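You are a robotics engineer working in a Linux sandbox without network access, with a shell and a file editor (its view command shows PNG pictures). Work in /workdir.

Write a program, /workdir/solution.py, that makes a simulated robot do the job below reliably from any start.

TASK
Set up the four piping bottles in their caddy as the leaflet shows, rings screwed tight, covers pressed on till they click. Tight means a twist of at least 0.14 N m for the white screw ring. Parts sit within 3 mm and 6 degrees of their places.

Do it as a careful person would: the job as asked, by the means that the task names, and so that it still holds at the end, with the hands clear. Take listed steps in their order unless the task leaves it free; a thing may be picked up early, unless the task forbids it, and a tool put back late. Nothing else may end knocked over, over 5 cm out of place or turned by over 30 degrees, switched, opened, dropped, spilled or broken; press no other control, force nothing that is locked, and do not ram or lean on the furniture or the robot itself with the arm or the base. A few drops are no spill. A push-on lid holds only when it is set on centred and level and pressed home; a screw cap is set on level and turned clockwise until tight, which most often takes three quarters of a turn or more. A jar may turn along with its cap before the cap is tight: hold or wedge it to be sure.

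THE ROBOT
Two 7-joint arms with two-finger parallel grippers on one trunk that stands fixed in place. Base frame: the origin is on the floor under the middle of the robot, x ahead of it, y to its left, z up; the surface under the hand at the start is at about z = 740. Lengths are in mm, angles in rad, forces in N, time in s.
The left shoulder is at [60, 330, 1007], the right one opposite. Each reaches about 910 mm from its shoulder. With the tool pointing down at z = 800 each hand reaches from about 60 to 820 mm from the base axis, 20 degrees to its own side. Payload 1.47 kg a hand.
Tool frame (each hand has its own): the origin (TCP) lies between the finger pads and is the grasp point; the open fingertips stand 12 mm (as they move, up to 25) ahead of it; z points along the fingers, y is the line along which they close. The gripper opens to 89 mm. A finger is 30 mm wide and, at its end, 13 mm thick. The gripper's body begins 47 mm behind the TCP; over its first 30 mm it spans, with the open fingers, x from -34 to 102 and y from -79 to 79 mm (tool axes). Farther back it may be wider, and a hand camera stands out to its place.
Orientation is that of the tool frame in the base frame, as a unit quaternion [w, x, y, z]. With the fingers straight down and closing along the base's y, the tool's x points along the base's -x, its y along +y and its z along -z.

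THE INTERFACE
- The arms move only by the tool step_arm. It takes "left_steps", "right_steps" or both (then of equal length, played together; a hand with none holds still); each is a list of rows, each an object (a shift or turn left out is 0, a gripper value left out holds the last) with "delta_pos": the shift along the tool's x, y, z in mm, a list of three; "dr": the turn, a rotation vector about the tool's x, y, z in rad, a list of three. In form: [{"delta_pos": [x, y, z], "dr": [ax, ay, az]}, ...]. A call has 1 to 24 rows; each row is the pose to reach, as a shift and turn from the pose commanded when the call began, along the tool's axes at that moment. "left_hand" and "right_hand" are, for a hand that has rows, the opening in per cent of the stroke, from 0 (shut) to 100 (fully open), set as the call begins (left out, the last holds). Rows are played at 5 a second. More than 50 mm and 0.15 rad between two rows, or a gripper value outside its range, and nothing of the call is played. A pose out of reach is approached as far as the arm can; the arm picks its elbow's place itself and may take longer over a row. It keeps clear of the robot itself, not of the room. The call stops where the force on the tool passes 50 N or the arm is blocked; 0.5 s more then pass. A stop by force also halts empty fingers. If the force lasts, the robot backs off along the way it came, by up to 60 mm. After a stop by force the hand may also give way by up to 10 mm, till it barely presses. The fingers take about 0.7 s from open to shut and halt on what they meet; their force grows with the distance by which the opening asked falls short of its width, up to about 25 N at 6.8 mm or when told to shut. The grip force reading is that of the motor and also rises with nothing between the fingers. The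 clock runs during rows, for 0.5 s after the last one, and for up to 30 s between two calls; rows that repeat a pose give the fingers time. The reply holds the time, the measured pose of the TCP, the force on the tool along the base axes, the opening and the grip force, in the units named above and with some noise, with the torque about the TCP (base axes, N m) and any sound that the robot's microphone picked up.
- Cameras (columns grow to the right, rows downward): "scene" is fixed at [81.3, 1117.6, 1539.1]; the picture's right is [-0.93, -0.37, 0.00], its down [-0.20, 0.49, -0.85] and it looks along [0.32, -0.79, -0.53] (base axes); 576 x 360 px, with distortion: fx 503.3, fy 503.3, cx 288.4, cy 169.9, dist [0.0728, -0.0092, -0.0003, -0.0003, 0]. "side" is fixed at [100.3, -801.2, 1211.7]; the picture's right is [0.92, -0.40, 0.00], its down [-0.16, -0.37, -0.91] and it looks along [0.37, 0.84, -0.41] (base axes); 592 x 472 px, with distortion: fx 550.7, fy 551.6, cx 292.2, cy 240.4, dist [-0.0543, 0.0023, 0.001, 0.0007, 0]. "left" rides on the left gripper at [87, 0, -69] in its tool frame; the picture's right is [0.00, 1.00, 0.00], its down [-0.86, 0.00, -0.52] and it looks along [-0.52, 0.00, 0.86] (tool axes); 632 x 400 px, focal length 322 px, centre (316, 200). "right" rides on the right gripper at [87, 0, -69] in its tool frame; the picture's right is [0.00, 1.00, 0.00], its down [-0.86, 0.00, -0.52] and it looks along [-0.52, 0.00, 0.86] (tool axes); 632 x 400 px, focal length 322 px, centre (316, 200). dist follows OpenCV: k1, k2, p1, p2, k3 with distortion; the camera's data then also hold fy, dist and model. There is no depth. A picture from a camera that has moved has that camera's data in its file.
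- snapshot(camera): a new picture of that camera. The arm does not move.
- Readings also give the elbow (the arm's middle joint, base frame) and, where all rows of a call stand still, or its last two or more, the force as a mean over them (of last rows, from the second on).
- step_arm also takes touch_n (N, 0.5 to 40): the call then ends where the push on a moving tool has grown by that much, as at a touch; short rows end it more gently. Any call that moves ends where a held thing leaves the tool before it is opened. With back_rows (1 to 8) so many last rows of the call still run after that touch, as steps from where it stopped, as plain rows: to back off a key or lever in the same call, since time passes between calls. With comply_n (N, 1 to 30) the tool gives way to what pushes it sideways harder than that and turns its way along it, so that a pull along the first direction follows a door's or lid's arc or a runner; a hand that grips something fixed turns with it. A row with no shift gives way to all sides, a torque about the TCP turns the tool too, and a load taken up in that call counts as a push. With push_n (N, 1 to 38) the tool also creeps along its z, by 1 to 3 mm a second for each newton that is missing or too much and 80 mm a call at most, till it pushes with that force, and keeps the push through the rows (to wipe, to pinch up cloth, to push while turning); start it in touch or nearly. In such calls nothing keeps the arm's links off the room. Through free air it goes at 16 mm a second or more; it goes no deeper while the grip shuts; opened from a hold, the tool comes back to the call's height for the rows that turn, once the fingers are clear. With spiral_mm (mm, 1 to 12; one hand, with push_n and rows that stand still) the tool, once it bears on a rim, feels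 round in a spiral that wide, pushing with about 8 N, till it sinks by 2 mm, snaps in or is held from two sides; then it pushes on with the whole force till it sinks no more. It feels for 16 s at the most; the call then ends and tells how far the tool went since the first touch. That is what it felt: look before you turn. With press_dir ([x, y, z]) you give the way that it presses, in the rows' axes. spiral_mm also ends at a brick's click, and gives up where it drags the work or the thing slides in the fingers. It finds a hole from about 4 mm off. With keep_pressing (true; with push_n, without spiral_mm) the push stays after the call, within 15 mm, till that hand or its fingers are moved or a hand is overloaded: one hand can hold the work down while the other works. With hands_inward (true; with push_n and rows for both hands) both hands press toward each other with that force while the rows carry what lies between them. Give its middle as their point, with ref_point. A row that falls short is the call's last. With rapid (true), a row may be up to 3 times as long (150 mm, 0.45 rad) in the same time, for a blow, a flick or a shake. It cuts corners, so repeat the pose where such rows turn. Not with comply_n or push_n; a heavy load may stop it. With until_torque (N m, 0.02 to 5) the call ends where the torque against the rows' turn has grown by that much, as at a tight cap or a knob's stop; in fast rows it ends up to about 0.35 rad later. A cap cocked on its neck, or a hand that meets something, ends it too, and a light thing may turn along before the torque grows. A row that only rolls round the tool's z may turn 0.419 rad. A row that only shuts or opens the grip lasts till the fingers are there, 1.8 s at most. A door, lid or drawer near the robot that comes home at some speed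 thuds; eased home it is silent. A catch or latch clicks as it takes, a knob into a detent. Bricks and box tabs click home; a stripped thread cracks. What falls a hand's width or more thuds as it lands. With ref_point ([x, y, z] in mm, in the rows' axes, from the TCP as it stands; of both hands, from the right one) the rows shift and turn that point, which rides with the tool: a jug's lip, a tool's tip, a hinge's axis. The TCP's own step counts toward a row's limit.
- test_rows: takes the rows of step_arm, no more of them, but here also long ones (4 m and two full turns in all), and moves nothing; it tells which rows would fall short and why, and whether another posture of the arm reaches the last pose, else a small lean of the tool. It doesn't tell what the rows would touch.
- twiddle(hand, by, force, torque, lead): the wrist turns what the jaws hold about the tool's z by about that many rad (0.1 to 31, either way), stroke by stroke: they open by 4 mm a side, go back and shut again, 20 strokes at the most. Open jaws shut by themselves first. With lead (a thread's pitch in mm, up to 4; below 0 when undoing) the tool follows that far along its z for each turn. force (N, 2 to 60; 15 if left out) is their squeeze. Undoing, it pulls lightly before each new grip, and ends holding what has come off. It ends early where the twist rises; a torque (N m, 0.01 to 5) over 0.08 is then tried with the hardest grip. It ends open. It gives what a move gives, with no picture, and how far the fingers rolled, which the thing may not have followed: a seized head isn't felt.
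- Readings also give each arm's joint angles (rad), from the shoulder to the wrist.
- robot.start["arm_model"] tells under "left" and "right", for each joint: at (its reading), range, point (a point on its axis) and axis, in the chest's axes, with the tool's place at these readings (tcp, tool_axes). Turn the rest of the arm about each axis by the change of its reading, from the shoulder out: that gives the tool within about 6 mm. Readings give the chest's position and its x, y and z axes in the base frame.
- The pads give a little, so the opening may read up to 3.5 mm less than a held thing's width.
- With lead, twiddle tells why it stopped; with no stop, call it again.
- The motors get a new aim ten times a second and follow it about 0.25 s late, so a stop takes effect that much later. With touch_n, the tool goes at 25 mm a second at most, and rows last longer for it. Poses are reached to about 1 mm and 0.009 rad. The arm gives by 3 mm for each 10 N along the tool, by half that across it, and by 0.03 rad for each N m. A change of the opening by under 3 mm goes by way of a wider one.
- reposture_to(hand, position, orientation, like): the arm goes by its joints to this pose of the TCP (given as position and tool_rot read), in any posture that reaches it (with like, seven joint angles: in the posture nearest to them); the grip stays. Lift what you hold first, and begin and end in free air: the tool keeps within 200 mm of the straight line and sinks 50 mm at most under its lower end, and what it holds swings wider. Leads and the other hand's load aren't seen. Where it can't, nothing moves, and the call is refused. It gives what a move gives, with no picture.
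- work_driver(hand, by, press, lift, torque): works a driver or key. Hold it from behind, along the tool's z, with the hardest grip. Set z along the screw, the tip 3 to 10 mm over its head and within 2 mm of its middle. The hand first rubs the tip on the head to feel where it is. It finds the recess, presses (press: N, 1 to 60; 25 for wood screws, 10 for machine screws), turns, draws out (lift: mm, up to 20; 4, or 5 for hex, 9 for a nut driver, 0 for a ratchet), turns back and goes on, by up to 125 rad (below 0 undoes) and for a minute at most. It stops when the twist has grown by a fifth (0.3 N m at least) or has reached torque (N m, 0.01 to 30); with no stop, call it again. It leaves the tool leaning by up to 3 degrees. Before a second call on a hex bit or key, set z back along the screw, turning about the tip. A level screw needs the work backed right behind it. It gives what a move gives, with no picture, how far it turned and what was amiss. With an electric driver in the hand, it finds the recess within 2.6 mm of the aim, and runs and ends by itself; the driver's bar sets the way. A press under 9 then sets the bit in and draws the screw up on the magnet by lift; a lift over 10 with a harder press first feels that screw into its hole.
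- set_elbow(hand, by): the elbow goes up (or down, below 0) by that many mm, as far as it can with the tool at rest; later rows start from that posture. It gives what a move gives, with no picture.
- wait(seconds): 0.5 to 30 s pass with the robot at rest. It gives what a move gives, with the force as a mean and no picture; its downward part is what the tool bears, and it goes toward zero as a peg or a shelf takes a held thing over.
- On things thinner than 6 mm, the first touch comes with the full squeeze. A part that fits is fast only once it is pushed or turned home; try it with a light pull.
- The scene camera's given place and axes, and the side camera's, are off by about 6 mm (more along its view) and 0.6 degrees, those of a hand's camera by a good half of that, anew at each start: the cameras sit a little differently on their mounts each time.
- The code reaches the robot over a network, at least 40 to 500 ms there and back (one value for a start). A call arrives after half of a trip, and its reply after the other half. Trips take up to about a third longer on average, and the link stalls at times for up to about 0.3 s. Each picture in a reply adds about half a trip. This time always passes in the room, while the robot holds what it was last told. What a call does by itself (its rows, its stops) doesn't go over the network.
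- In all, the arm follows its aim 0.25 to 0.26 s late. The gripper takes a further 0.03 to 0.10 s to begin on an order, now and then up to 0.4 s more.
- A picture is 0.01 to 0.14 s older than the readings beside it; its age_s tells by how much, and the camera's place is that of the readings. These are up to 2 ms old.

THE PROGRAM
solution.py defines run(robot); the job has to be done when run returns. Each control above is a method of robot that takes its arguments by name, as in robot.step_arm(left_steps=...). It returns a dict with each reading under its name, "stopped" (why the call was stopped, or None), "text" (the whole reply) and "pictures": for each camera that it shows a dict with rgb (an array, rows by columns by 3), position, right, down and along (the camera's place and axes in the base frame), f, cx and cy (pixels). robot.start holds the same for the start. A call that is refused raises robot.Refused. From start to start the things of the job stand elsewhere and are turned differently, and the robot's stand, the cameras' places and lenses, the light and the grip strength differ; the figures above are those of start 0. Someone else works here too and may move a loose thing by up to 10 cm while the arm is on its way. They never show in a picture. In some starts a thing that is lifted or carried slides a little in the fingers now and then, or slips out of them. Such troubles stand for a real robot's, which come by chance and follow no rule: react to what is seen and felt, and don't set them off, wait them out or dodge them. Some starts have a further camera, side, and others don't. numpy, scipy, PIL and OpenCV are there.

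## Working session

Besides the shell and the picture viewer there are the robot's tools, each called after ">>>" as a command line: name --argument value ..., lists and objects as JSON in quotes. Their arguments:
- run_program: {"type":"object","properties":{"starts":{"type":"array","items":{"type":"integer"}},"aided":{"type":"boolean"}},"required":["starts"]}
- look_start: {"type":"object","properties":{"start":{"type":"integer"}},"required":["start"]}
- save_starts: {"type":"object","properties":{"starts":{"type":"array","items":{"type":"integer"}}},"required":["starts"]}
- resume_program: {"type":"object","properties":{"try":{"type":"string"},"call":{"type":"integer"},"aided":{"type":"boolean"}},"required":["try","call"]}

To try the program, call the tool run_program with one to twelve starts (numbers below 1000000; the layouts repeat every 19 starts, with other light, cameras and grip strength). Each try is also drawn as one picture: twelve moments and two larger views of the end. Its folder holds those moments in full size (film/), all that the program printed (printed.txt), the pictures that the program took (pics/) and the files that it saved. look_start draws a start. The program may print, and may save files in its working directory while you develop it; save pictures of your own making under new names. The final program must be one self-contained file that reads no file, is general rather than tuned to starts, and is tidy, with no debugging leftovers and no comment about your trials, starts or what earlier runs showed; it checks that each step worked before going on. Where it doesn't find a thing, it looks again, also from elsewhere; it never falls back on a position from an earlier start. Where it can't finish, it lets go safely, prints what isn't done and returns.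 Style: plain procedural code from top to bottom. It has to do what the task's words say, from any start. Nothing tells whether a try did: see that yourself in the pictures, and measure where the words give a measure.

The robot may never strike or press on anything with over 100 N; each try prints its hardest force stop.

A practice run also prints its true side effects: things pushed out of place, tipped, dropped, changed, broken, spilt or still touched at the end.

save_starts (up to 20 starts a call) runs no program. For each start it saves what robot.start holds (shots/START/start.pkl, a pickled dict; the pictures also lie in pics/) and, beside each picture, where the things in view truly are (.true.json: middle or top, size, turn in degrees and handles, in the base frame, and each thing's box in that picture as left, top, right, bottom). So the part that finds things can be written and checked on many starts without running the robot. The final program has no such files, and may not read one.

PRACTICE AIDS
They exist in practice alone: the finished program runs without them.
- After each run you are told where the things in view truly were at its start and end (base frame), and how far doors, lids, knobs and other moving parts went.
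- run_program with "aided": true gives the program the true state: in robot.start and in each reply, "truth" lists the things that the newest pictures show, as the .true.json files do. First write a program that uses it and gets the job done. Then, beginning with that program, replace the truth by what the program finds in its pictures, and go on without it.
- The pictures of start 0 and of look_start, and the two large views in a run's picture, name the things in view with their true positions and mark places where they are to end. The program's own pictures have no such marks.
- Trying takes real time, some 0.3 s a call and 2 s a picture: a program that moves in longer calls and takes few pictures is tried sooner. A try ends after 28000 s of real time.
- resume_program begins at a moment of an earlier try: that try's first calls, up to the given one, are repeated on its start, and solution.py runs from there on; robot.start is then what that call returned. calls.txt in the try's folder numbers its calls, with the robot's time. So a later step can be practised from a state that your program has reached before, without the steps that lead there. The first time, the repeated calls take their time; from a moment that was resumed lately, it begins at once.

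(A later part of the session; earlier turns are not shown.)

View /tmp/m1.png

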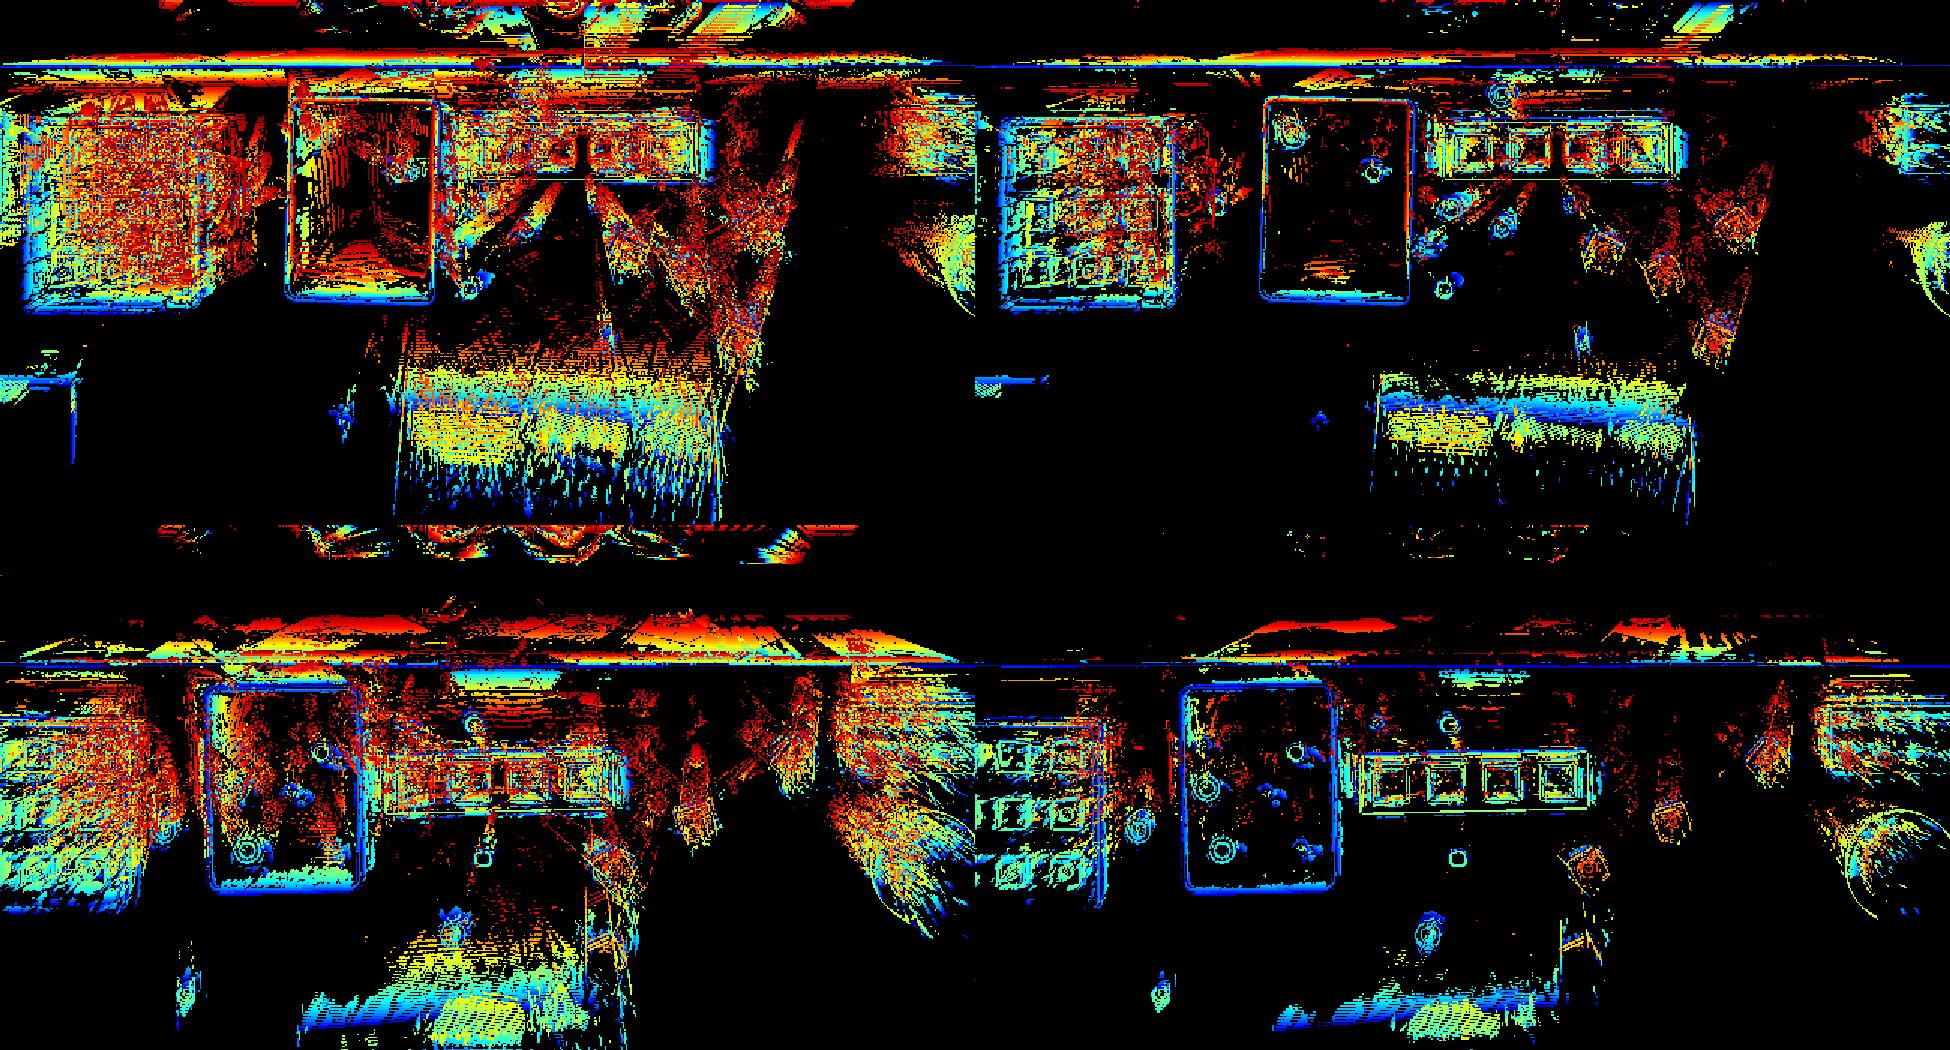

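```bash
cd /workdir; ls; ls src dev; wc -l src/*.py dev/*.py; cat src/a_head.py src/b_models.py
```

```text
dev
pics
runs
shots
solution.py
src
start0
dev:
base0.py
fit0.py
lib.py
main_survey.py
mont.py
runs
tools.py
wrap.py

src:
a_head.py
b_models.py
c_search.py
d_motion.py
e_finding.py
  102 src/a_head.py
  262 src/b_models.py
   80 src/c_search.py
  167 src/d_motion.py
   34 src/e_finding.py
   73 dev/base0.py
   68 dev/fit0.py
   25 dev/lib.py
   10 dev/main_survey.py
   20 dev/mont.py
   27 dev/tools.py
   29 dev/wrap.py
  897 total
"""Sets up four piping bottles in their caddy, in the leaflet's order.

The steps are: each bottle into the pocket of its colour, a nozzle on each
bottle, a ring screwed tight over each nozzle, the cover of the bottle's colour
pressed on till it snaps. Things are found by matching the edges of simple
solid models in the pictures of the two hand cameras.
Lengths are in mm, angles in rad, forces in N.
"""
import functools
import itertools

import cv2
import numpy as np
from scipy import ndimage, optimize, spatial
from scipy.spatial.transform import Rotation

UP = np.array([0.0, 0.0, 1.0])
FLAVOURS = ("toffee", "chocolate", "raspberry", "pistachio")

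# A part's frame has its origin in the middle of its foot and z up its axis.
# wall: (height, half width, corner radius); bore: (height, radius);
# marks: sharp edges round the part, given like the wall's rows.
SHAPES = {
    "bottle": {
        "wall": [(0, 22, 5), (80, 22, 5), (88, 13.5, 6), (88.1, 12, 12), (105, 12, 12),
                 (105.1, 7.5, 7.5), (112, 7.3, 7.3), (114.4, 6, 6)],
        "bore": [(0, 0)],
        "marks": [(0, 22, 5), (68, 22, 5), (80, 22, 5), (105.1, 7.5, 7.5), (114.4, 6, 6), (114.4, 4.5, 4.5)],
        "step": 3.0},
    "nozzle": {
        "wall": [(0, 11.2, 11.2), (1, 11.2, 11.2), (1.1, 9.5, 9.5), (11, 9.1, 9.1), (31.7, 4.5, 4.5)],
        "bore": [(0, 8.5), (6, 8.3), (6.1, 0)],
        "marks": [(1, 11.2, 11.2), (0, 8.5, 8.5), (1.1, 9.5, 9.5), (31.7, 3.0, 3.0)],
        "step": 2.0},
    "ring": {
        "wall": [(0, 16.9, 16.9), (16, 16.9, 16.9), (18.4, 16.2, 16.2)],
        "bore": [(0, 13.5), (14.5, 13.5), (14.6, 9.8), (18.4, 9.8)],
        "marks": [(0, 16.9, 16.9), (0, 13.5, 13.5), (18.4, 16.2, 16.2), (18.4, 9.8, 9.8)],
        "step": 3.0},
    "cover": {
        "wall": [(0, 12.5, 12.5), (4, 12.5, 12.5), (5, 12, 12), (30, 11.6, 11.6), (33.3, 9.5, 9.5)],
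        "bore": [(0, 10), (6, 10), (6.1, 0)],
        "marks": [(0, 12.5, 12.5), (0, 10, 10), (33.3, 9.5, 9.5)],
        "step": 2.5},
}

# The caddy's frame has its origin in the middle of its foot, x along the row of pockets.
CADDY_SIZE = (304.0, 76.0, 42.0)
POCKET_X = (-112.8, -37.6, 37.6, 112.8)
POCKET_MOUTH = 50.8
POCKET_FLOOR = 8.0
STRIP_Y, STRIP_SIZE = -31.6, (56.0, 8.8)

# How a thing can rest: tilt of its axis, height of its middle, and the period and number of headings to try.
STANCES = {
    "caddy": [(0, 21, np.pi, 90)],
    "bottle": [(0, 57.2, np.pi / 2, 9), (np.pi / 2, 22, 2 * np.pi, 48)],
    "nozzle": [(0, 15.9, 0, 1), (1.79, 7.8, 2 * np.pi, 24)],
    "ring": [(0, 9.2, 0, 1), (np.pi, 9.2, 0, 1), (np.pi / 2, 16.9, 2 * np.pi, 24)],
    "cover": [(0, 16.7, 0, 1), (np.pi, 16.7, 0, 1), (1.6, 12.1, 2 * np.pi, 24)],
}
CELL, BORDER = 2.0, 82
WORKSPACE = (120, 920, -720, 600)

# A hand's pose is (x, y, z, yaw, lean); the lean is about the line along which the fingers close.
SIDE = {"left": 1, "right": -1}
SHOULDER = {"left": np.array([60.0, 330.0, 1007.0]), "right": np.array([60.0, -330.0, 1007.0])}
CAMERA = np.array([87.0, 0.0, -69.0])
FULL_GAP = 88.9
CRUISE = 245.0

world = {"table": 740.0, "caddy": None, "things": [], "mount": {}, "reading": None}


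# ---------------------------------------------------------------- geometry

def turn(vector):
    return Rotation.from_rotvec(vector).as_matrix()


def unit(v):
    return v / (np.linalg.norm(v, axis=-1, keepdims=True) + 1e-12)


def wrap(angle, period=2 * np.pi):
    return (angle + period / 2) % period - period / 2


def heading(thing):
    return np.arctan2(thing["R"][1, 0], thing["R"][0, 0])


def height(kind):
    return CADDY_SIZE[2] if kind == "caddy" else SHAPES[kind]["wall"][-1][0]


def point_of(thing, local):
    return thing["p"] + np.asarray(local, float) @ thing["R"].T


def middle(thing):
    return point_of(thing, UP * height(thing["kind"]) / 2)


# ---------------------------------------------------------------- solid models

def girdle(z, half, corner, step):
    """Points and tangents round a square with rounded corners (a circle if corner equals half)."""
    flat = 2 * (half - corner)
    side = flat + np.pi / 2 * corner
    count = max(3, round(side / step))
    run = (np.arange(count) + 0.5) / count * side
    spin = np.exp(1j * np.clip(run - flat, 0, None) / corner)
    place = half - corner + 1j * (np.minimum(run, flat) - flat / 2) + corner * spin
    quarters = 1j ** np.arange(4)[:, None]
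    place, along = (place * quarters).ravel(), (1j * spin * quarters).ravel()
    return (np.column_stack([place.real, place.imag, np.full(len(place), z)]),
            np.column_stack([along.real, along.imag, np.zeros(len(place))]))


def inside(kind, points, inset=0.15):
    """Which points (in the part's frame) lie in its material."""
    wall, bore = np.array(SHAPES[kind]["wall"]).T, np.array(SHAPES[kind]["bore"]).T
    x, y, z = np.abs(points[..., 0]), np.abs(points[..., 1]), points[..., 2]
    half, corner = np.interp(z, wall[0], wall[1]), np.interp(z, wall[0], wall[2])
    out = np.hypot(np.maximum(x - half + corner, 0), np.maximum(y - half + corner, 0)) - corner
    hole = np.interp(z, bore[0], bore[1])
    return ((z > inset) & (z < wall[0, -1] - inset) & (out < -inset)
            & ((hole == 0) | (np.hypot(x, y) > hole + inset)))


@functools.lru_cache(None)
def fixed_edges(kind):
    """A model's edges that don't depend on the view: points, tangents, and whether they are sharp."""
    if kind == "caddy":
        boxes = [(0, 0, *CADDY_SIZE[:2])]
        for x in POCKET_X:
            boxes += [(x, 0, POCKET_MOUTH, POCKET_MOUTH), (x, STRIP_Y, *STRIP_SIZE)]
        rows = []
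        for x, y, length, width in boxes:
            for sign in (-0.5, 0.5):
                rows += [(x + s, y + sign * width, CADDY_SIZE[2], 1, 0, 0)
                         for s in np.linspace(-length / 2, length / 2, 2 + int(length / 7))[1:-1]]
                rows += [(x + sign * length, y + s, CADDY_SIZE[2], 0, 1, 0)
                         for s in np.linspace(-width / 2, width / 2, 4 + int(width / 10))[1:-1]]
        rows = np.array(rows, float)
        return rows[:, :3], rows[:, 3:], np.ones(len(rows), bool)
    shape = SHAPES[kind]
    rows = shape["marks"] + [row for row in shape["wall"] if row not in shape["marks"]]
    rings = [girdle(*row, shape["step"]) for row in rows]
    sharp = [np.full(len(ring[0]), row in shape["marks"]) for row, ring in zip(rows, rings)]
    return np.vstack([r[0] for r in rings]), np.vstack([r[1] for r in rings]), np.concatenate(sharp)


def flank_lines(kind, eye):
    """Points and tangents on the lines along which the view grazes a part's wall."""
    shape = SHAPES[kind]
    points, tangents = [], []
    for (z0, half0, r0), (z1, half1, r1) in itertools.pairwise(shape["wall"]):
        count = round((z1 - z0) / shape["step"])
        if count == 0 or half0 - r0 != half1 - r1:
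            continue
        share = (np.arange(count)[:, None] + 0.5) / count
        for centre in {(sx * (half0 - r0), sy * (half0 - r0)) for sx in (-1, 1) for sy in (-1, 1)}:
            sight = eye[:2] - centre
            cosine = (r0 + (r1 - r0) / (z1 - z0) * (eye[2] - z0)) / (np.hypot(*sight) + 1e-9)
            if abs(cosine) >= 1:
                continue
            for angle in np.arctan2(sight[1], sight[0]) + np.arccos(cosine) * np.array([-1, 1]):
                way = np.array([np.cos(angle), np.sin(angle)])
                low, high = np.append(centre + r0 * way, z0), np.append(centre + r1 * way, z1)
                points.append(low + share * (high - low))
                tangents.append(np.tile(unit(high - low), (count, 1)))
    return points, tangents


def seen_edges(kind, eye):
    """The points and tangents of a model's edges that are seen from eye (all in its frame)."""
    points, tangents, sharp = fixed_edges(kind)
    if kind == "caddy":
        return points, tangents
    more_points, more_tangents = flank_lines(kind, eye)
    points, tangents = np.vstack([points] + more_points), np.vstack([tangents] + more_tangents)
    sharp = np.append(sharp, np.zeros(len(points) - len(sharp), bool))
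    steps = np.append([-4.0, -2.0, -1.0], np.geomspace(0.7, 1.1 * height(kind) + 15, 22))
    hit = inside(kind, points[:, None] + steps[:, None] * unit(eye - points)[:, None])
    keep = ~hit[:, 3:].any(1) & (sharp | ~hit[:, :3].any(1)) & ~inside(kind, points, 0.3)
    if eye[2] > 0:
        outward = np.hypot(points[:, 0], points[:, 1]) > SHAPES[kind]["bore"][0][1] + 0.1
        keep &= (points[:, 2] > 0) | outward
    return points[keep], tangents[keep]


def tip_length(gap):
    """How far the fingertips stand ahead of the TCP at this opening."""
    return np.interp(gap, [0, 27, 53, 70, 89], [25, 25, 22.5, 19, 12])


def finger_boxes(gap):
    """Boxes (x0, x1, y0, y1, z0, z1 in the tool frame) round the fingers and their links."""
    tip, y = tip_length(gap), gap / 2
    boxes = [(-15, 15, y, y + 7, tip - 40, tip), (-9, 9, y, y + 13, tip - 40, tip - 9),
             (-15, 15, y, y + 19, tip - 55, tip - 38), (-15, 15, y + 3, y + 32, tip - 70, tip - 52)]
    return boxes + [(x0, x1, -y1, -y0, z0, z1) for x0, x1, y0, y1, z0, z1 in boxes]


# ---------------------------------------------------------------- pictures

def make_view(picture, hand, tcp, tool, gap):
    """A picture with what is needed to measure in it."""
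    image = cv2.GaussianBlur(np.asarray(picture["rgb"], np.float32), (0, 0), 0.8)
    dx, dy = (cv2.Sobel(image, cv2.CV_32F, *order) / 8 for order in ((1, 0), (0, 1)))
    twice = np.dstack([(dx * dx - dy * dy).mean(2), 2 * (dx * dy).mean(2)])
    power = np.hypot(twice[..., 0], twice[..., 1])
    floor = max(9.0, 8 * float(np.median(power)))
    axes = Rotation.from_matrix(np.column_stack([picture[k] for k in ("right", "down", "along")]))
    view = {"hand": hand, "image": image, "tcp": tcp, "tool": tool, "gap": gap, "f": picture["f"],
            "centre": np.array([picture["cx"], picture["cy"]]) - 0.5,
            "given": (np.array(picture["position"], float), axes.as_matrix()),
            "edges": twice / (cv2.dilate(power, np.ones((3, 3))) + floor)[..., None]}
    aim_view(view)
    view["clear"] = np.ones(power.shape, np.float32)
    for box in finger_boxes(gap):
        corners = np.array(list(itertools.product(box[:2], box[2:4], box[4:])))
        hull = cv2.convexHull(project(view, tcp + corners @ tool.T).astype(np.int32))
        cv2.fillConvexPoly(view["clear"], hull, 0)
    view["clear"] = cv2.erode(view["clear"], np.ones((13, 13)), borderValue=0)
    return view


def aim_view(view):
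    """Sets the camera's true place from the given one and the measured error of its mount."""
    place, axes = view["given"]
    mount = world["mount"].get(view["hand"], np.zeros(6))
    view["eye"], view["axes"] = place + axes @ mount[:3], axes @ turn(mount[3:])


def project(view, points):
    q = (points - view["eye"]) @ view["axes"]
    return view["centre"] + view["f"] * q[..., :2] / np.maximum(q[..., 2:], 1.0)


def sample(image, pixels):
    """The image's values at the pixels (any shape, last axis column and row); zero outside it."""
    flat = pixels.reshape(-1, 2).astype(np.float32)
    padded = np.pad(flat, ((0, 1024 - len(flat) % 1024), (0, 0))).reshape(-1, 1024, 2)
    values = cv2.remap(image, padded, None, cv2.INTER_LINEAR)
    return values.reshape(-1, *image.shape[2:])[:len(flat)].reshape(pixels.shape[:-1] + image.shape[2:])


def covered(points, eye, others):
    """Which points are hidden from eye by these parts."""
    hidden = np.zeros(len(points), bool)
    rays = points[:, None] + np.arange(2.0, 170.0, 4.0)[:, None] * unit(eye - points)[:, None]
    for other in others:
        if np.linalg.norm(rays[:, ::5] - middle(other), axis=2).min() < 0.6 * height(other["kind"]) + 25:
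            hidden |= inside(other["kind"], (rays - other["p"]) @ other["R"], -1.0).any(1)
    return hidden


def expected_edges(thing, view, others=()):
    """Where a thing's edges should show: base-frame points, pixels, normals, and the share in sight."""
    local, tangents = seen_edges(thing["kind"], (view["eye"] - thing["p"]) @ thing["R"])
    points = point_of(thing, local)
    pixels = project(view, points)
    normals = unit(project(view, points + tangents @ thing["R"].T) - pixels)[:, ::-1] * (1, -1)
    keep = (sample(view["clear"], pixels) > 0.5) | bool(thing.get("held"))
    if len(others) and keep.any():
        keep &= ~covered(points, view["eye"], others)
    return points[keep], pixels[keep], normals[keep], keep.mean()


def edge_fit_at(view, pixels, normals):
    """How well the picture has an edge with that normal at each pixel: 1 at best, about 0 by chance."""
    edges = sample(view["edges"], pixels)
    nx, ny = normals[..., 0], normals[..., 1]
    return edges[..., 0] * (nx * nx - ny * ny) + edges[..., 1] * 2 * nx * ny


def balance(directions):
    """Weights that give each direction of edge a like say, however long it is."""
    weights = ((unit(directions) @ unit(directions).T) ** 12).sum(1) ** -0.8
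    return weights / weights.sum()


def match(thing, view, others=()):
    """How well a thing's model matches one picture, or None if it is mostly out of sight."""
    _, pixels, normals, share = expected_edges(thing, view, others)
    if share < (0.3 if thing["kind"] == "caddy" else 0.6):
        return None
    near = pixels + np.array([-0.7, 0.0, 0.7])[:, None, None] * normals
    return float(edge_fit_at(view, near, normals).max(0) @ balance(normals))


def nearest_edges(view, pixels, normals, reach):
    """The offset along each normal to the most likely edge, and that edge's weight."""
    offsets = np.arange(-reach - 0.5, reach + 0.6, 0.5)
    line = pixels[:, None] + offsets[:, None] * normals[:, None]
    strength = edge_fit_at(view, line, normals[:, None])
    step = 0.7 * normals[:, None]
    slope = np.linalg.norm(sample(view["image"], line + step) - sample(view["image"], line - step), axis=2)
    peak = (slope[:, 1:-1] >= slope[:, :-2]) & (slope[:, 1:-1] > slope[:, 2:])
    merit = peak * np.maximum(strength[:, 1:-1], 0) * slope[:, 1:-1] ** 0.3
    merit *= np.exp(-0.5 * (offsets[1:-1] / reach) ** 2)
    rows, best = np.arange(len(pixels)), merit.argmax(1) + 1
    before, top, after = (slope[rows, best + k] for k in (-1, 0, 1))
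    fine = np.clip(0.5 * (before - after) / (before - 2 * top + after - 1e-6), -0.5, 0.5)
    return offsets[best] + 0.5 * fine, np.maximum(strength[rows, best], 0) * (merit.max(1) > 0)


def best_shift(view, pixels, normals, reach):
    """The shift of all the pixels together, by up to reach, that lays them best on edges."""
    shifts = np.array(list(itertools.product(np.arange(-reach, reach + 0.1, 1.5), repeat=2)))
    scores = edge_fit_at(view, pixels + shifts[:, None], normals) @ balance(normals)
    return shifts[np.argmax(scores * (1 - 0.15 * (shifts ** 2).sum(1) / reach ** 2))]


def fit(thing, views, spread, reaches=(4, 3, 2, 1.5), others=(), mounts=False):
    """The thing, moved to where its edges match the views best.

    spread tells how far it may be off, as shifts along and turns about the base axes (six
    figures, or a covariance); reaches, how many pixels away edges are sought in each round.
    With mounts, the errors of the cameras' mounts are fitted too.
    """
    thing = dict(thing)
    spread = np.array(spread, float)
    stiffness = np.zeros((18, 18))
    stiffness[:6, :6] = np.linalg.inv((np.diag(spread ** 2) if spread.ndim == 1 else spread) + 1e-9 * np.eye(6))
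    stiffness[6:, 6:] = np.diag(np.tile([2.5, 2.5, 5.0] + [0.008] * 3, 2) ** -2.0) * (1 if mounts else 1e12)
    state = np.zeros(18)
    if mounts:
        state[6:] = np.concatenate([world["mount"].get(hand, np.zeros(6)) for hand in ("left", "right")])
    for reach in reaches:
        rows, offsets, weights = [np.zeros((0, 18))], [[]], [[]]
        for view in views:
            points, pixels, normals, _ = expected_edges(thing, view, others)
            if len(points) < 8:
                continue
            shift = best_shift(view, pixels, normals, reach) if reach > 4 else np.zeros(2)
            offset, weight = nearest_edges(view, pixels + shift, normals, min(reach, 4))
            offset += normals @ shift
            q = (points - view["eye"]) @ view["axes"]
            grad = np.column_stack([normals, -(normals * q[:, :2]).sum(1) / q[:, 2]]) * view["f"] / q[:, 2:]
            row = np.zeros((len(q), 18))
            row[:, :3] = grad @ view["axes"].T
            row[:, 3:6] = np.cross(points - middle(thing), row[:, :3])
            first = 6 if view["hand"] == "left" else 12
            row[:, first:first + 6] = -np.hstack([grad, np.cross(q, grad)])
            rows.append(row), offsets.append(offset), weights.append(weight)
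        rows, offsets, weights = np.vstack(rows), np.concatenate(offsets), np.concatenate(weights)
        change = np.zeros(18)
        for width in np.geomspace(reach, 0.3 * min(reach, 4), 8):
            trust = 0.5 * weights / (1 + ((offsets - rows @ change) / width) ** 2)
            change = np.linalg.solve(stiffness + (rows.T * trust) @ rows,
                                     (rows.T * trust) @ offsets - stiffness @ state)
        state += change
        centre = middle(thing) + change[:3]
        thing["R"] = turn(change[3:6]) @ thing["R"]
        thing["p"] = centre - thing["R"][:, 2] * height(thing["kind"]) / 2
        if mounts:
            world["mount"] = {"left": state[6:12].copy(), "right": state[12:].copy()}
            for view in views:
                aim_view(view)
    return thing
```

```bash
cd /workdir; cat src/c_search.py src/d_motion.py src/e_finding.py
```

```text
# ---------------------------------------------------------------- searching

def level_edges(view):
    """A view's edges with the directions that they have on a level plane, and each pixel's weight."""
    if "level" not in view:
        rays = (np.dstack(np.indices(view["clear"].shape)[::-1]) - view["centre"]) / view["f"]
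        twice = view["edges"][..., 0] + 1j * view["edges"][..., 1]
        way = np.exp(0.5j * np.angle(twice))
        normals = np.dstack([way.real, way.imag, -way.real * rays[..., 0] - way.imag * rays[..., 1]]) @ view["axes"].T
        level = np.abs(twice) * np.exp(2j * np.arctan2(normals[..., 1], normals[..., 0]))
        steep = np.maximum(-unit(np.dstack([rays, np.ones(level.shape)])) @ view["axes"][2], 0)
        field = np.dstack([level.real, level.imag, np.ones(level.shape)]) * (view["clear"] * steep ** 2)[..., None]
        view["level"] = cv2.GaussianBlur(field.astype(np.float32), (0, 0), 1.0)
    return view["level"]


def edge_layer(views, area, z):
    """What the views agree on at height z over an area (x0, x1, y0, y1): edges and weight per cell."""
    size = (int((area[3] - area[2]) / CELL), int((area[1] - area[0]) / CELL))
    total = np.zeros((size[1], size[0], 3), np.float32)
    for view in views:
        lens = np.array([[view["f"], 0, view["centre"][0]], [0, view["f"], view["centre"][1]], [0, 0, 1]])
        plane = np.column_stack([(0, CELL, 0), (CELL, 0, 0), (area[0], area[2], z) - view["eye"]])
        total += cv2.warpPerspective(level_edges(view), lens @ view["axes"].T @ plane, size,
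                                     flags=cv2.INTER_LINEAR | cv2.WARP_INVERSE_MAP)
    return total[..., :2] / (total[..., 2:] + 0.3), total[..., 2]


def posed(kind, centre, tilt=0.0, yaw=0.0):
    """A thing with its middle at centre and its axis tilted toward the heading yaw."""
    axes = turn(UP * yaw) @ turn([0, tilt, 0])
    return {"kind": kind, "R": axes, "p": np.asarray(centre, float) - axes[:, 2] * height(kind) / 2}


def propose(kind, stance, floor, layer, area, count):
    """The places where the edges seen from above best fit a kind of thing in one stance."""
    tilt, lift, period, steps = stance
    best, best_yaw = np.zeros((2, *layer(0)[0].shape), np.float32)[:, BORDER:-BORDER, BORDER:-BORDER]
    for yaw in np.arange(steps) * period / steps:
        thing = posed(kind, (0, 0, floor + lift), tilt, yaw)
        local, tangents = seen_edges(kind, (UP * 3000 - thing["p"]) @ thing["R"])
        points, tangents = point_of(thing, local), tangents @ thing["R"].T
        flat = np.abs(tangents[:, 2]) < 0.7
        twice = -np.exp(2j * np.arctan2(tangents[flat, 1], tangents[flat, 0])) * balance(tangents[flat, :2])
        score = np.zeros(best.shape, np.float32)
        for (x, y, z), weight in zip(points[flat], twice):
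            row, column = BORDER + round(x / CELL), BORDER + round(y / CELL)
            for field, factor in zip(layer(3 * round((z - world["table"]) / 3)), (weight.real, weight.imag)):
                cv2.scaleAdd(field[row:row + best.shape[0], column:column + best.shape[1]], factor, score, dst=score)
        best_yaw[score > best] = yaw
        best = np.maximum(best, score)
    rows, columns = np.nonzero((best == cv2.dilate(best, np.ones((5, 5)))) & (best > 0.03))
    order = np.argsort(-best[rows, columns])[:count]
    return [dict(posed(kind, (area[0] + CELL * r, area[2] + CELL * c, floor + lift), tilt, best_yaw[r, c]), vote=best[r, c])
            for r, c in zip(rows[order], columns[order])]


def layers(views, area):
    """A function that gives the two padded edge fields at a height over the table."""
    @functools.lru_cache(None)
    def layer(lift):
        return [np.pad(field, BORDER) for field in cv2.split(edge_layer(views, area, world["table"] + lift)[0])]
    return layer


def support(thing, views, others=()):
    """How well the views bear a thing out; nearer views count more, and a single one counts less."""
    scores = [(match(thing, view, others), view) for view in views]
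    rows = np.array([(score, min(1.0, 330 / np.linalg.norm(view["eye"] - middle(thing))) ** 2)
                     for score, view in scores if score is not None] + [(0, 0.25)])
    return float(rows[:, 0] @ rows[:, 1] / rows[:, 1].sum())


def views_of(thing, views, count):
    """The nearest views that have the thing's middle in their frame."""
    def framed(view):
        return np.all(np.abs(project(view, middle(thing)) - view["centre"]) < view["centre"])
    return sorted(filter(framed, views), key=lambda view: np.linalg.norm(view["eye"] - middle(thing)))[:count]


# ---------------------------------------------------------------- moving

def tool_axes(pose):
    return turn(UP * pose[3]) @ turn([0, pose[4], 0]) @ np.diag([-1.0, 1.0, -1.0])


def raised(pose, by):
    return pose + np.array([0, 0, by, 0, 0])


def at_height(pose, z):
    return raised(pose, z - pose[2])


def wrist(hand, pose):
    """The wrist's place as seen from the shoulder, before its offset toward the shoulder."""
    return pose[:3] - 247 * tool_axes(pose)[:, 2] - SHOULDER[hand]


def bearing(hand, pose):
    return np.arctan2(*wrist(hand, pose)[1::-1])


def twist(hand, pose):
    """How far the last joint is turned from the end of its range, roughly."""
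    return (SIDE[hand] * (pose[3] - bearing(hand, pose)) + 0.25) % (2 * np.pi) - 0.25


def in_reach(hand, pose):
    """Whether the pose suits the arm, with some way left to its limits."""
    way, along = wrist(hand, pose), tool_axes(pose)[:, 2]
    stretch = np.linalg.norm(way - 76 * unit(way - along * (way @ along)))
    return 170 < stretch < 636 and 0.1 < twist(hand, pose) < 5.6


def reading(hand, name):
    return world["reading"][f"{hand}_{name}"]


def measured(hand):
    """The hand's pose as last read, and its axes; the yaw tells how the wrist is wound."""
    axes = Rotation.from_quat(np.roll(reading(hand, "tool_rot"), -1)).as_matrix()
    pose = np.array([*reading(hand, "position"), np.arctan2(-axes[0, 1], axes[1, 1]),
                     np.arctan2(axes[2, 0], -axes[2, 2])])
    wound = bearing(hand, pose) + SIDE[hand] * (reading(hand, "joint angles")[6] + 2.9)
    pose[3] = wound + wrap(pose[3] - wound)
    return pose, axes


def rows_through(hand, poses):
    start, axes = measured(hand)
    return [{"delta_pos": ((pose[:3] - start[:3]) @ axes).tolist(),
             "dr": Rotation.from_matrix(axes.T @ tool_axes(pose)).as_rotvec().tolist()} for pose in poses]


def step(robot, hand, rows, gap=None, **options):
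    """Plays rows with one hand; returns why the call was stopped, or None."""
    if gap is not None:
        options[hand + "_hand"] = float(np.clip(100 * gap / FULL_GAP, 0, 100))
    world["reading"] = robot.step_arm(**{hand + "_steps": rows}, **options)
    return world["reading"]["stopped"]


def move(robot, hand, goal, gap=None, stride=40.0, winding=False, **options):
    """Moves straight to a pose, turning the short way unless winding; returns why it stopped, or None."""
    for _ in range(8):
        start = measured(hand)[0]
        way = goal - start
        way[3] = way[3] if winding else wrap(way[3])
        count = int(max(np.linalg.norm(way[:3]) / stride, np.abs(way[3:]).sum() / 0.13)) + 1
        rows = rows_through(hand, [start + way * k / count for k in range(1, min(count, 22) + 1)])
        stopped = step(robot, hand, rows + rows[-1:], gap, **options)
        if stopped or count <= 22:
            return stopped
    return "the pose wasn't reached"


def settle(robot, hand, goal):
    """Corrects the hand's place until it reads as asked."""
    for _ in range(6):
        error = goal[:3] - measured(hand)[0][:3]
        if np.hypot(*error[:2]) < 0.6 and abs(error[2]) < 1.2:
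            return
        move(robot, hand, goal - np.append(0.2 * error, [0, 0]))


def set_gap(robot, hand, gap):
    """Opens or shuts the fingers with the hand at rest; returns the opening reached."""
    step(robot, hand, [{"delta_pos": [0, 0, 0]}] * 5, gap)
    return reading(hand, "finger_gap")


def wound_up(hand, pose):
    """The same pose, with the yaw that lies within the wrist's range."""
    return np.array([*pose[:3], bearing(hand, pose) + SIDE[hand] * twist(hand, pose), pose[4]])


def travel(robot, hand, goal, gap=None):
    """Goes up to the goal's height, at least, and across to it; returns why it stopped, or None."""
    other = "left" if hand == "right" else "right"
    if np.linalg.norm(measured(other)[0][:3] - park_pose(other)[:3]) > 30:
        park(robot, other)
    return cross(robot, hand, goal, gap)


def cross(robot, hand, goal, gap=None):
    start = measured(hand)[0]
    safe = min(goal[2], world["table"] + CRUISE)
    if start[2] < safe - 10:
        move(robot, hand, at_height(start, safe))
    return move(robot, hand, wound_up(hand, goal), gap, winding=True)


def park_pose(hand):
    return np.array([280.0, 500.0 * SIDE[hand], world["table"] + 340, 1.2 * SIDE[hand], 0.0])


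def park(robot, hand):
    start = measured(hand)[0]
    if start[2] < world["table"] + CRUISE - 50:
        move(robot, hand, at_height(start, world["table"] + CRUISE - 40))
    move(robot, hand, wound_up(hand, park_pose(hand)), winding=True)


def look(robot, hand):
    picture = robot.snapshot(camera=hand)["pictures"][hand]
    pose, axes = measured(hand)
    return make_view(picture, hand, pose[:3], axes, reading(hand, "finger_gap"))


def viewpoint(hand, point, turned, lean, z):
    """A pose at height z from which the camera sees a point clear of the fingers; None if out of reach."""
    point = np.array(point, float)
    for _ in range(8):
        pose = np.array([*point[:2], z, 0, lean])
        for _ in range(3):
            pose[3] = bearing(hand, pose) + SIDE[hand] * turned
            axes = tool_axes(pose)
            ray, camera = axes @ [-0.38, 0, 0.925], axes @ CAMERA
            pose[:3] = point + ray * (z + camera[2] - point[2]) / ray[2] - camera
        if in_reach(hand, pose):
            return pose
        point[:2] += 20 * unit(SHOULDER[hand][:2] - point[:2])
    return None


def look_from(robot, hand, poses):
    """Takes a picture from each of the poses that isn't None."""
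    views = []
    for pose in poses:
        if pose is not None:
            travel(robot, hand, pose, FULL_GAP)
            views.append(look(robot, hand))
    return views


def survey(robot, shift=0.0):
    """Pictures of the whole table from both hands; shift gives other viewpoints."""
    views = []
    rows = [(270, 0.3), (420, 0.15), (560, 0.0), (700, -0.2)]
    for hand, columns in (("left", (430, 240, 50)), ("right", (-120, -330, -540))):
        stops = [(x, y + shift, lean) for k, y in enumerate(columns) for x, lean in rows[::(-1) ** k]]
        views += look_from(robot, hand, [viewpoint(hand, (x, y, world["table"]), 0.3, lean, world["table"] + CRUISE)
                                         for x, y, lean in stops])
    return views


# ---------------------------------------------------------------- finding things

def find_caddy(views, area, mounts):
    """The caddy, or None; with mounts, the cameras' mounts are measured on it too."""
    given, tried = dict(world["mount"]), []
    for guess in propose("caddy", STANCES["caddy"][0], world["table"], layers(views, area), area, 6):
        for flip in (0, np.pi):
            set_mounts(given, views)
            near = views_of(guess, views, 10)
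            caddy = fit(dict(guess, R=guess["R"] @ turn(UP * flip)), near, [6, 6, 0.1, 0, 0, 0.03],
                        (6, 5, 4, 3, 2), mounts=mounts)
            tried.append((support(caddy, near), caddy, world["mount"]))
    score, caddy, found_mounts = max(tried, key=lambda row: row[0], default=(0, None, given))
    set_mounts(found_mounts if score > 0.45 else given, views)
    return caddy if score > 0.45 else None


def set_mounts(mounts, views):
    world["mount"] = dict(mounts)
    for view in views:
        aim_view(view)


def calibrate(robot, views):
    """Measures how the cameras sit on the hands, by looking at the caddy from all round."""
    caddy, more = world["caddy"], []
    for hand in ("right", "left"):
        angles = zip((0.4, 1.6, 2.9, 4.2, 5.4), (0.0, 0.4, -0.15, 0.4, -0.15))
        more += look_from(robot, hand, [viewpoint(hand, point_of(caddy, UP * CADDY_SIZE[2]), turned, lean, world["table"] + 200)
                                        for turned, lean in angles])
    world["caddy"] = fit(caddy, more + views, [5, 5, 0.3, 0, 0, 0.03], (8, 6, 4, 3, 2, 1.5, 1.5), mounts=True)
    return more
```

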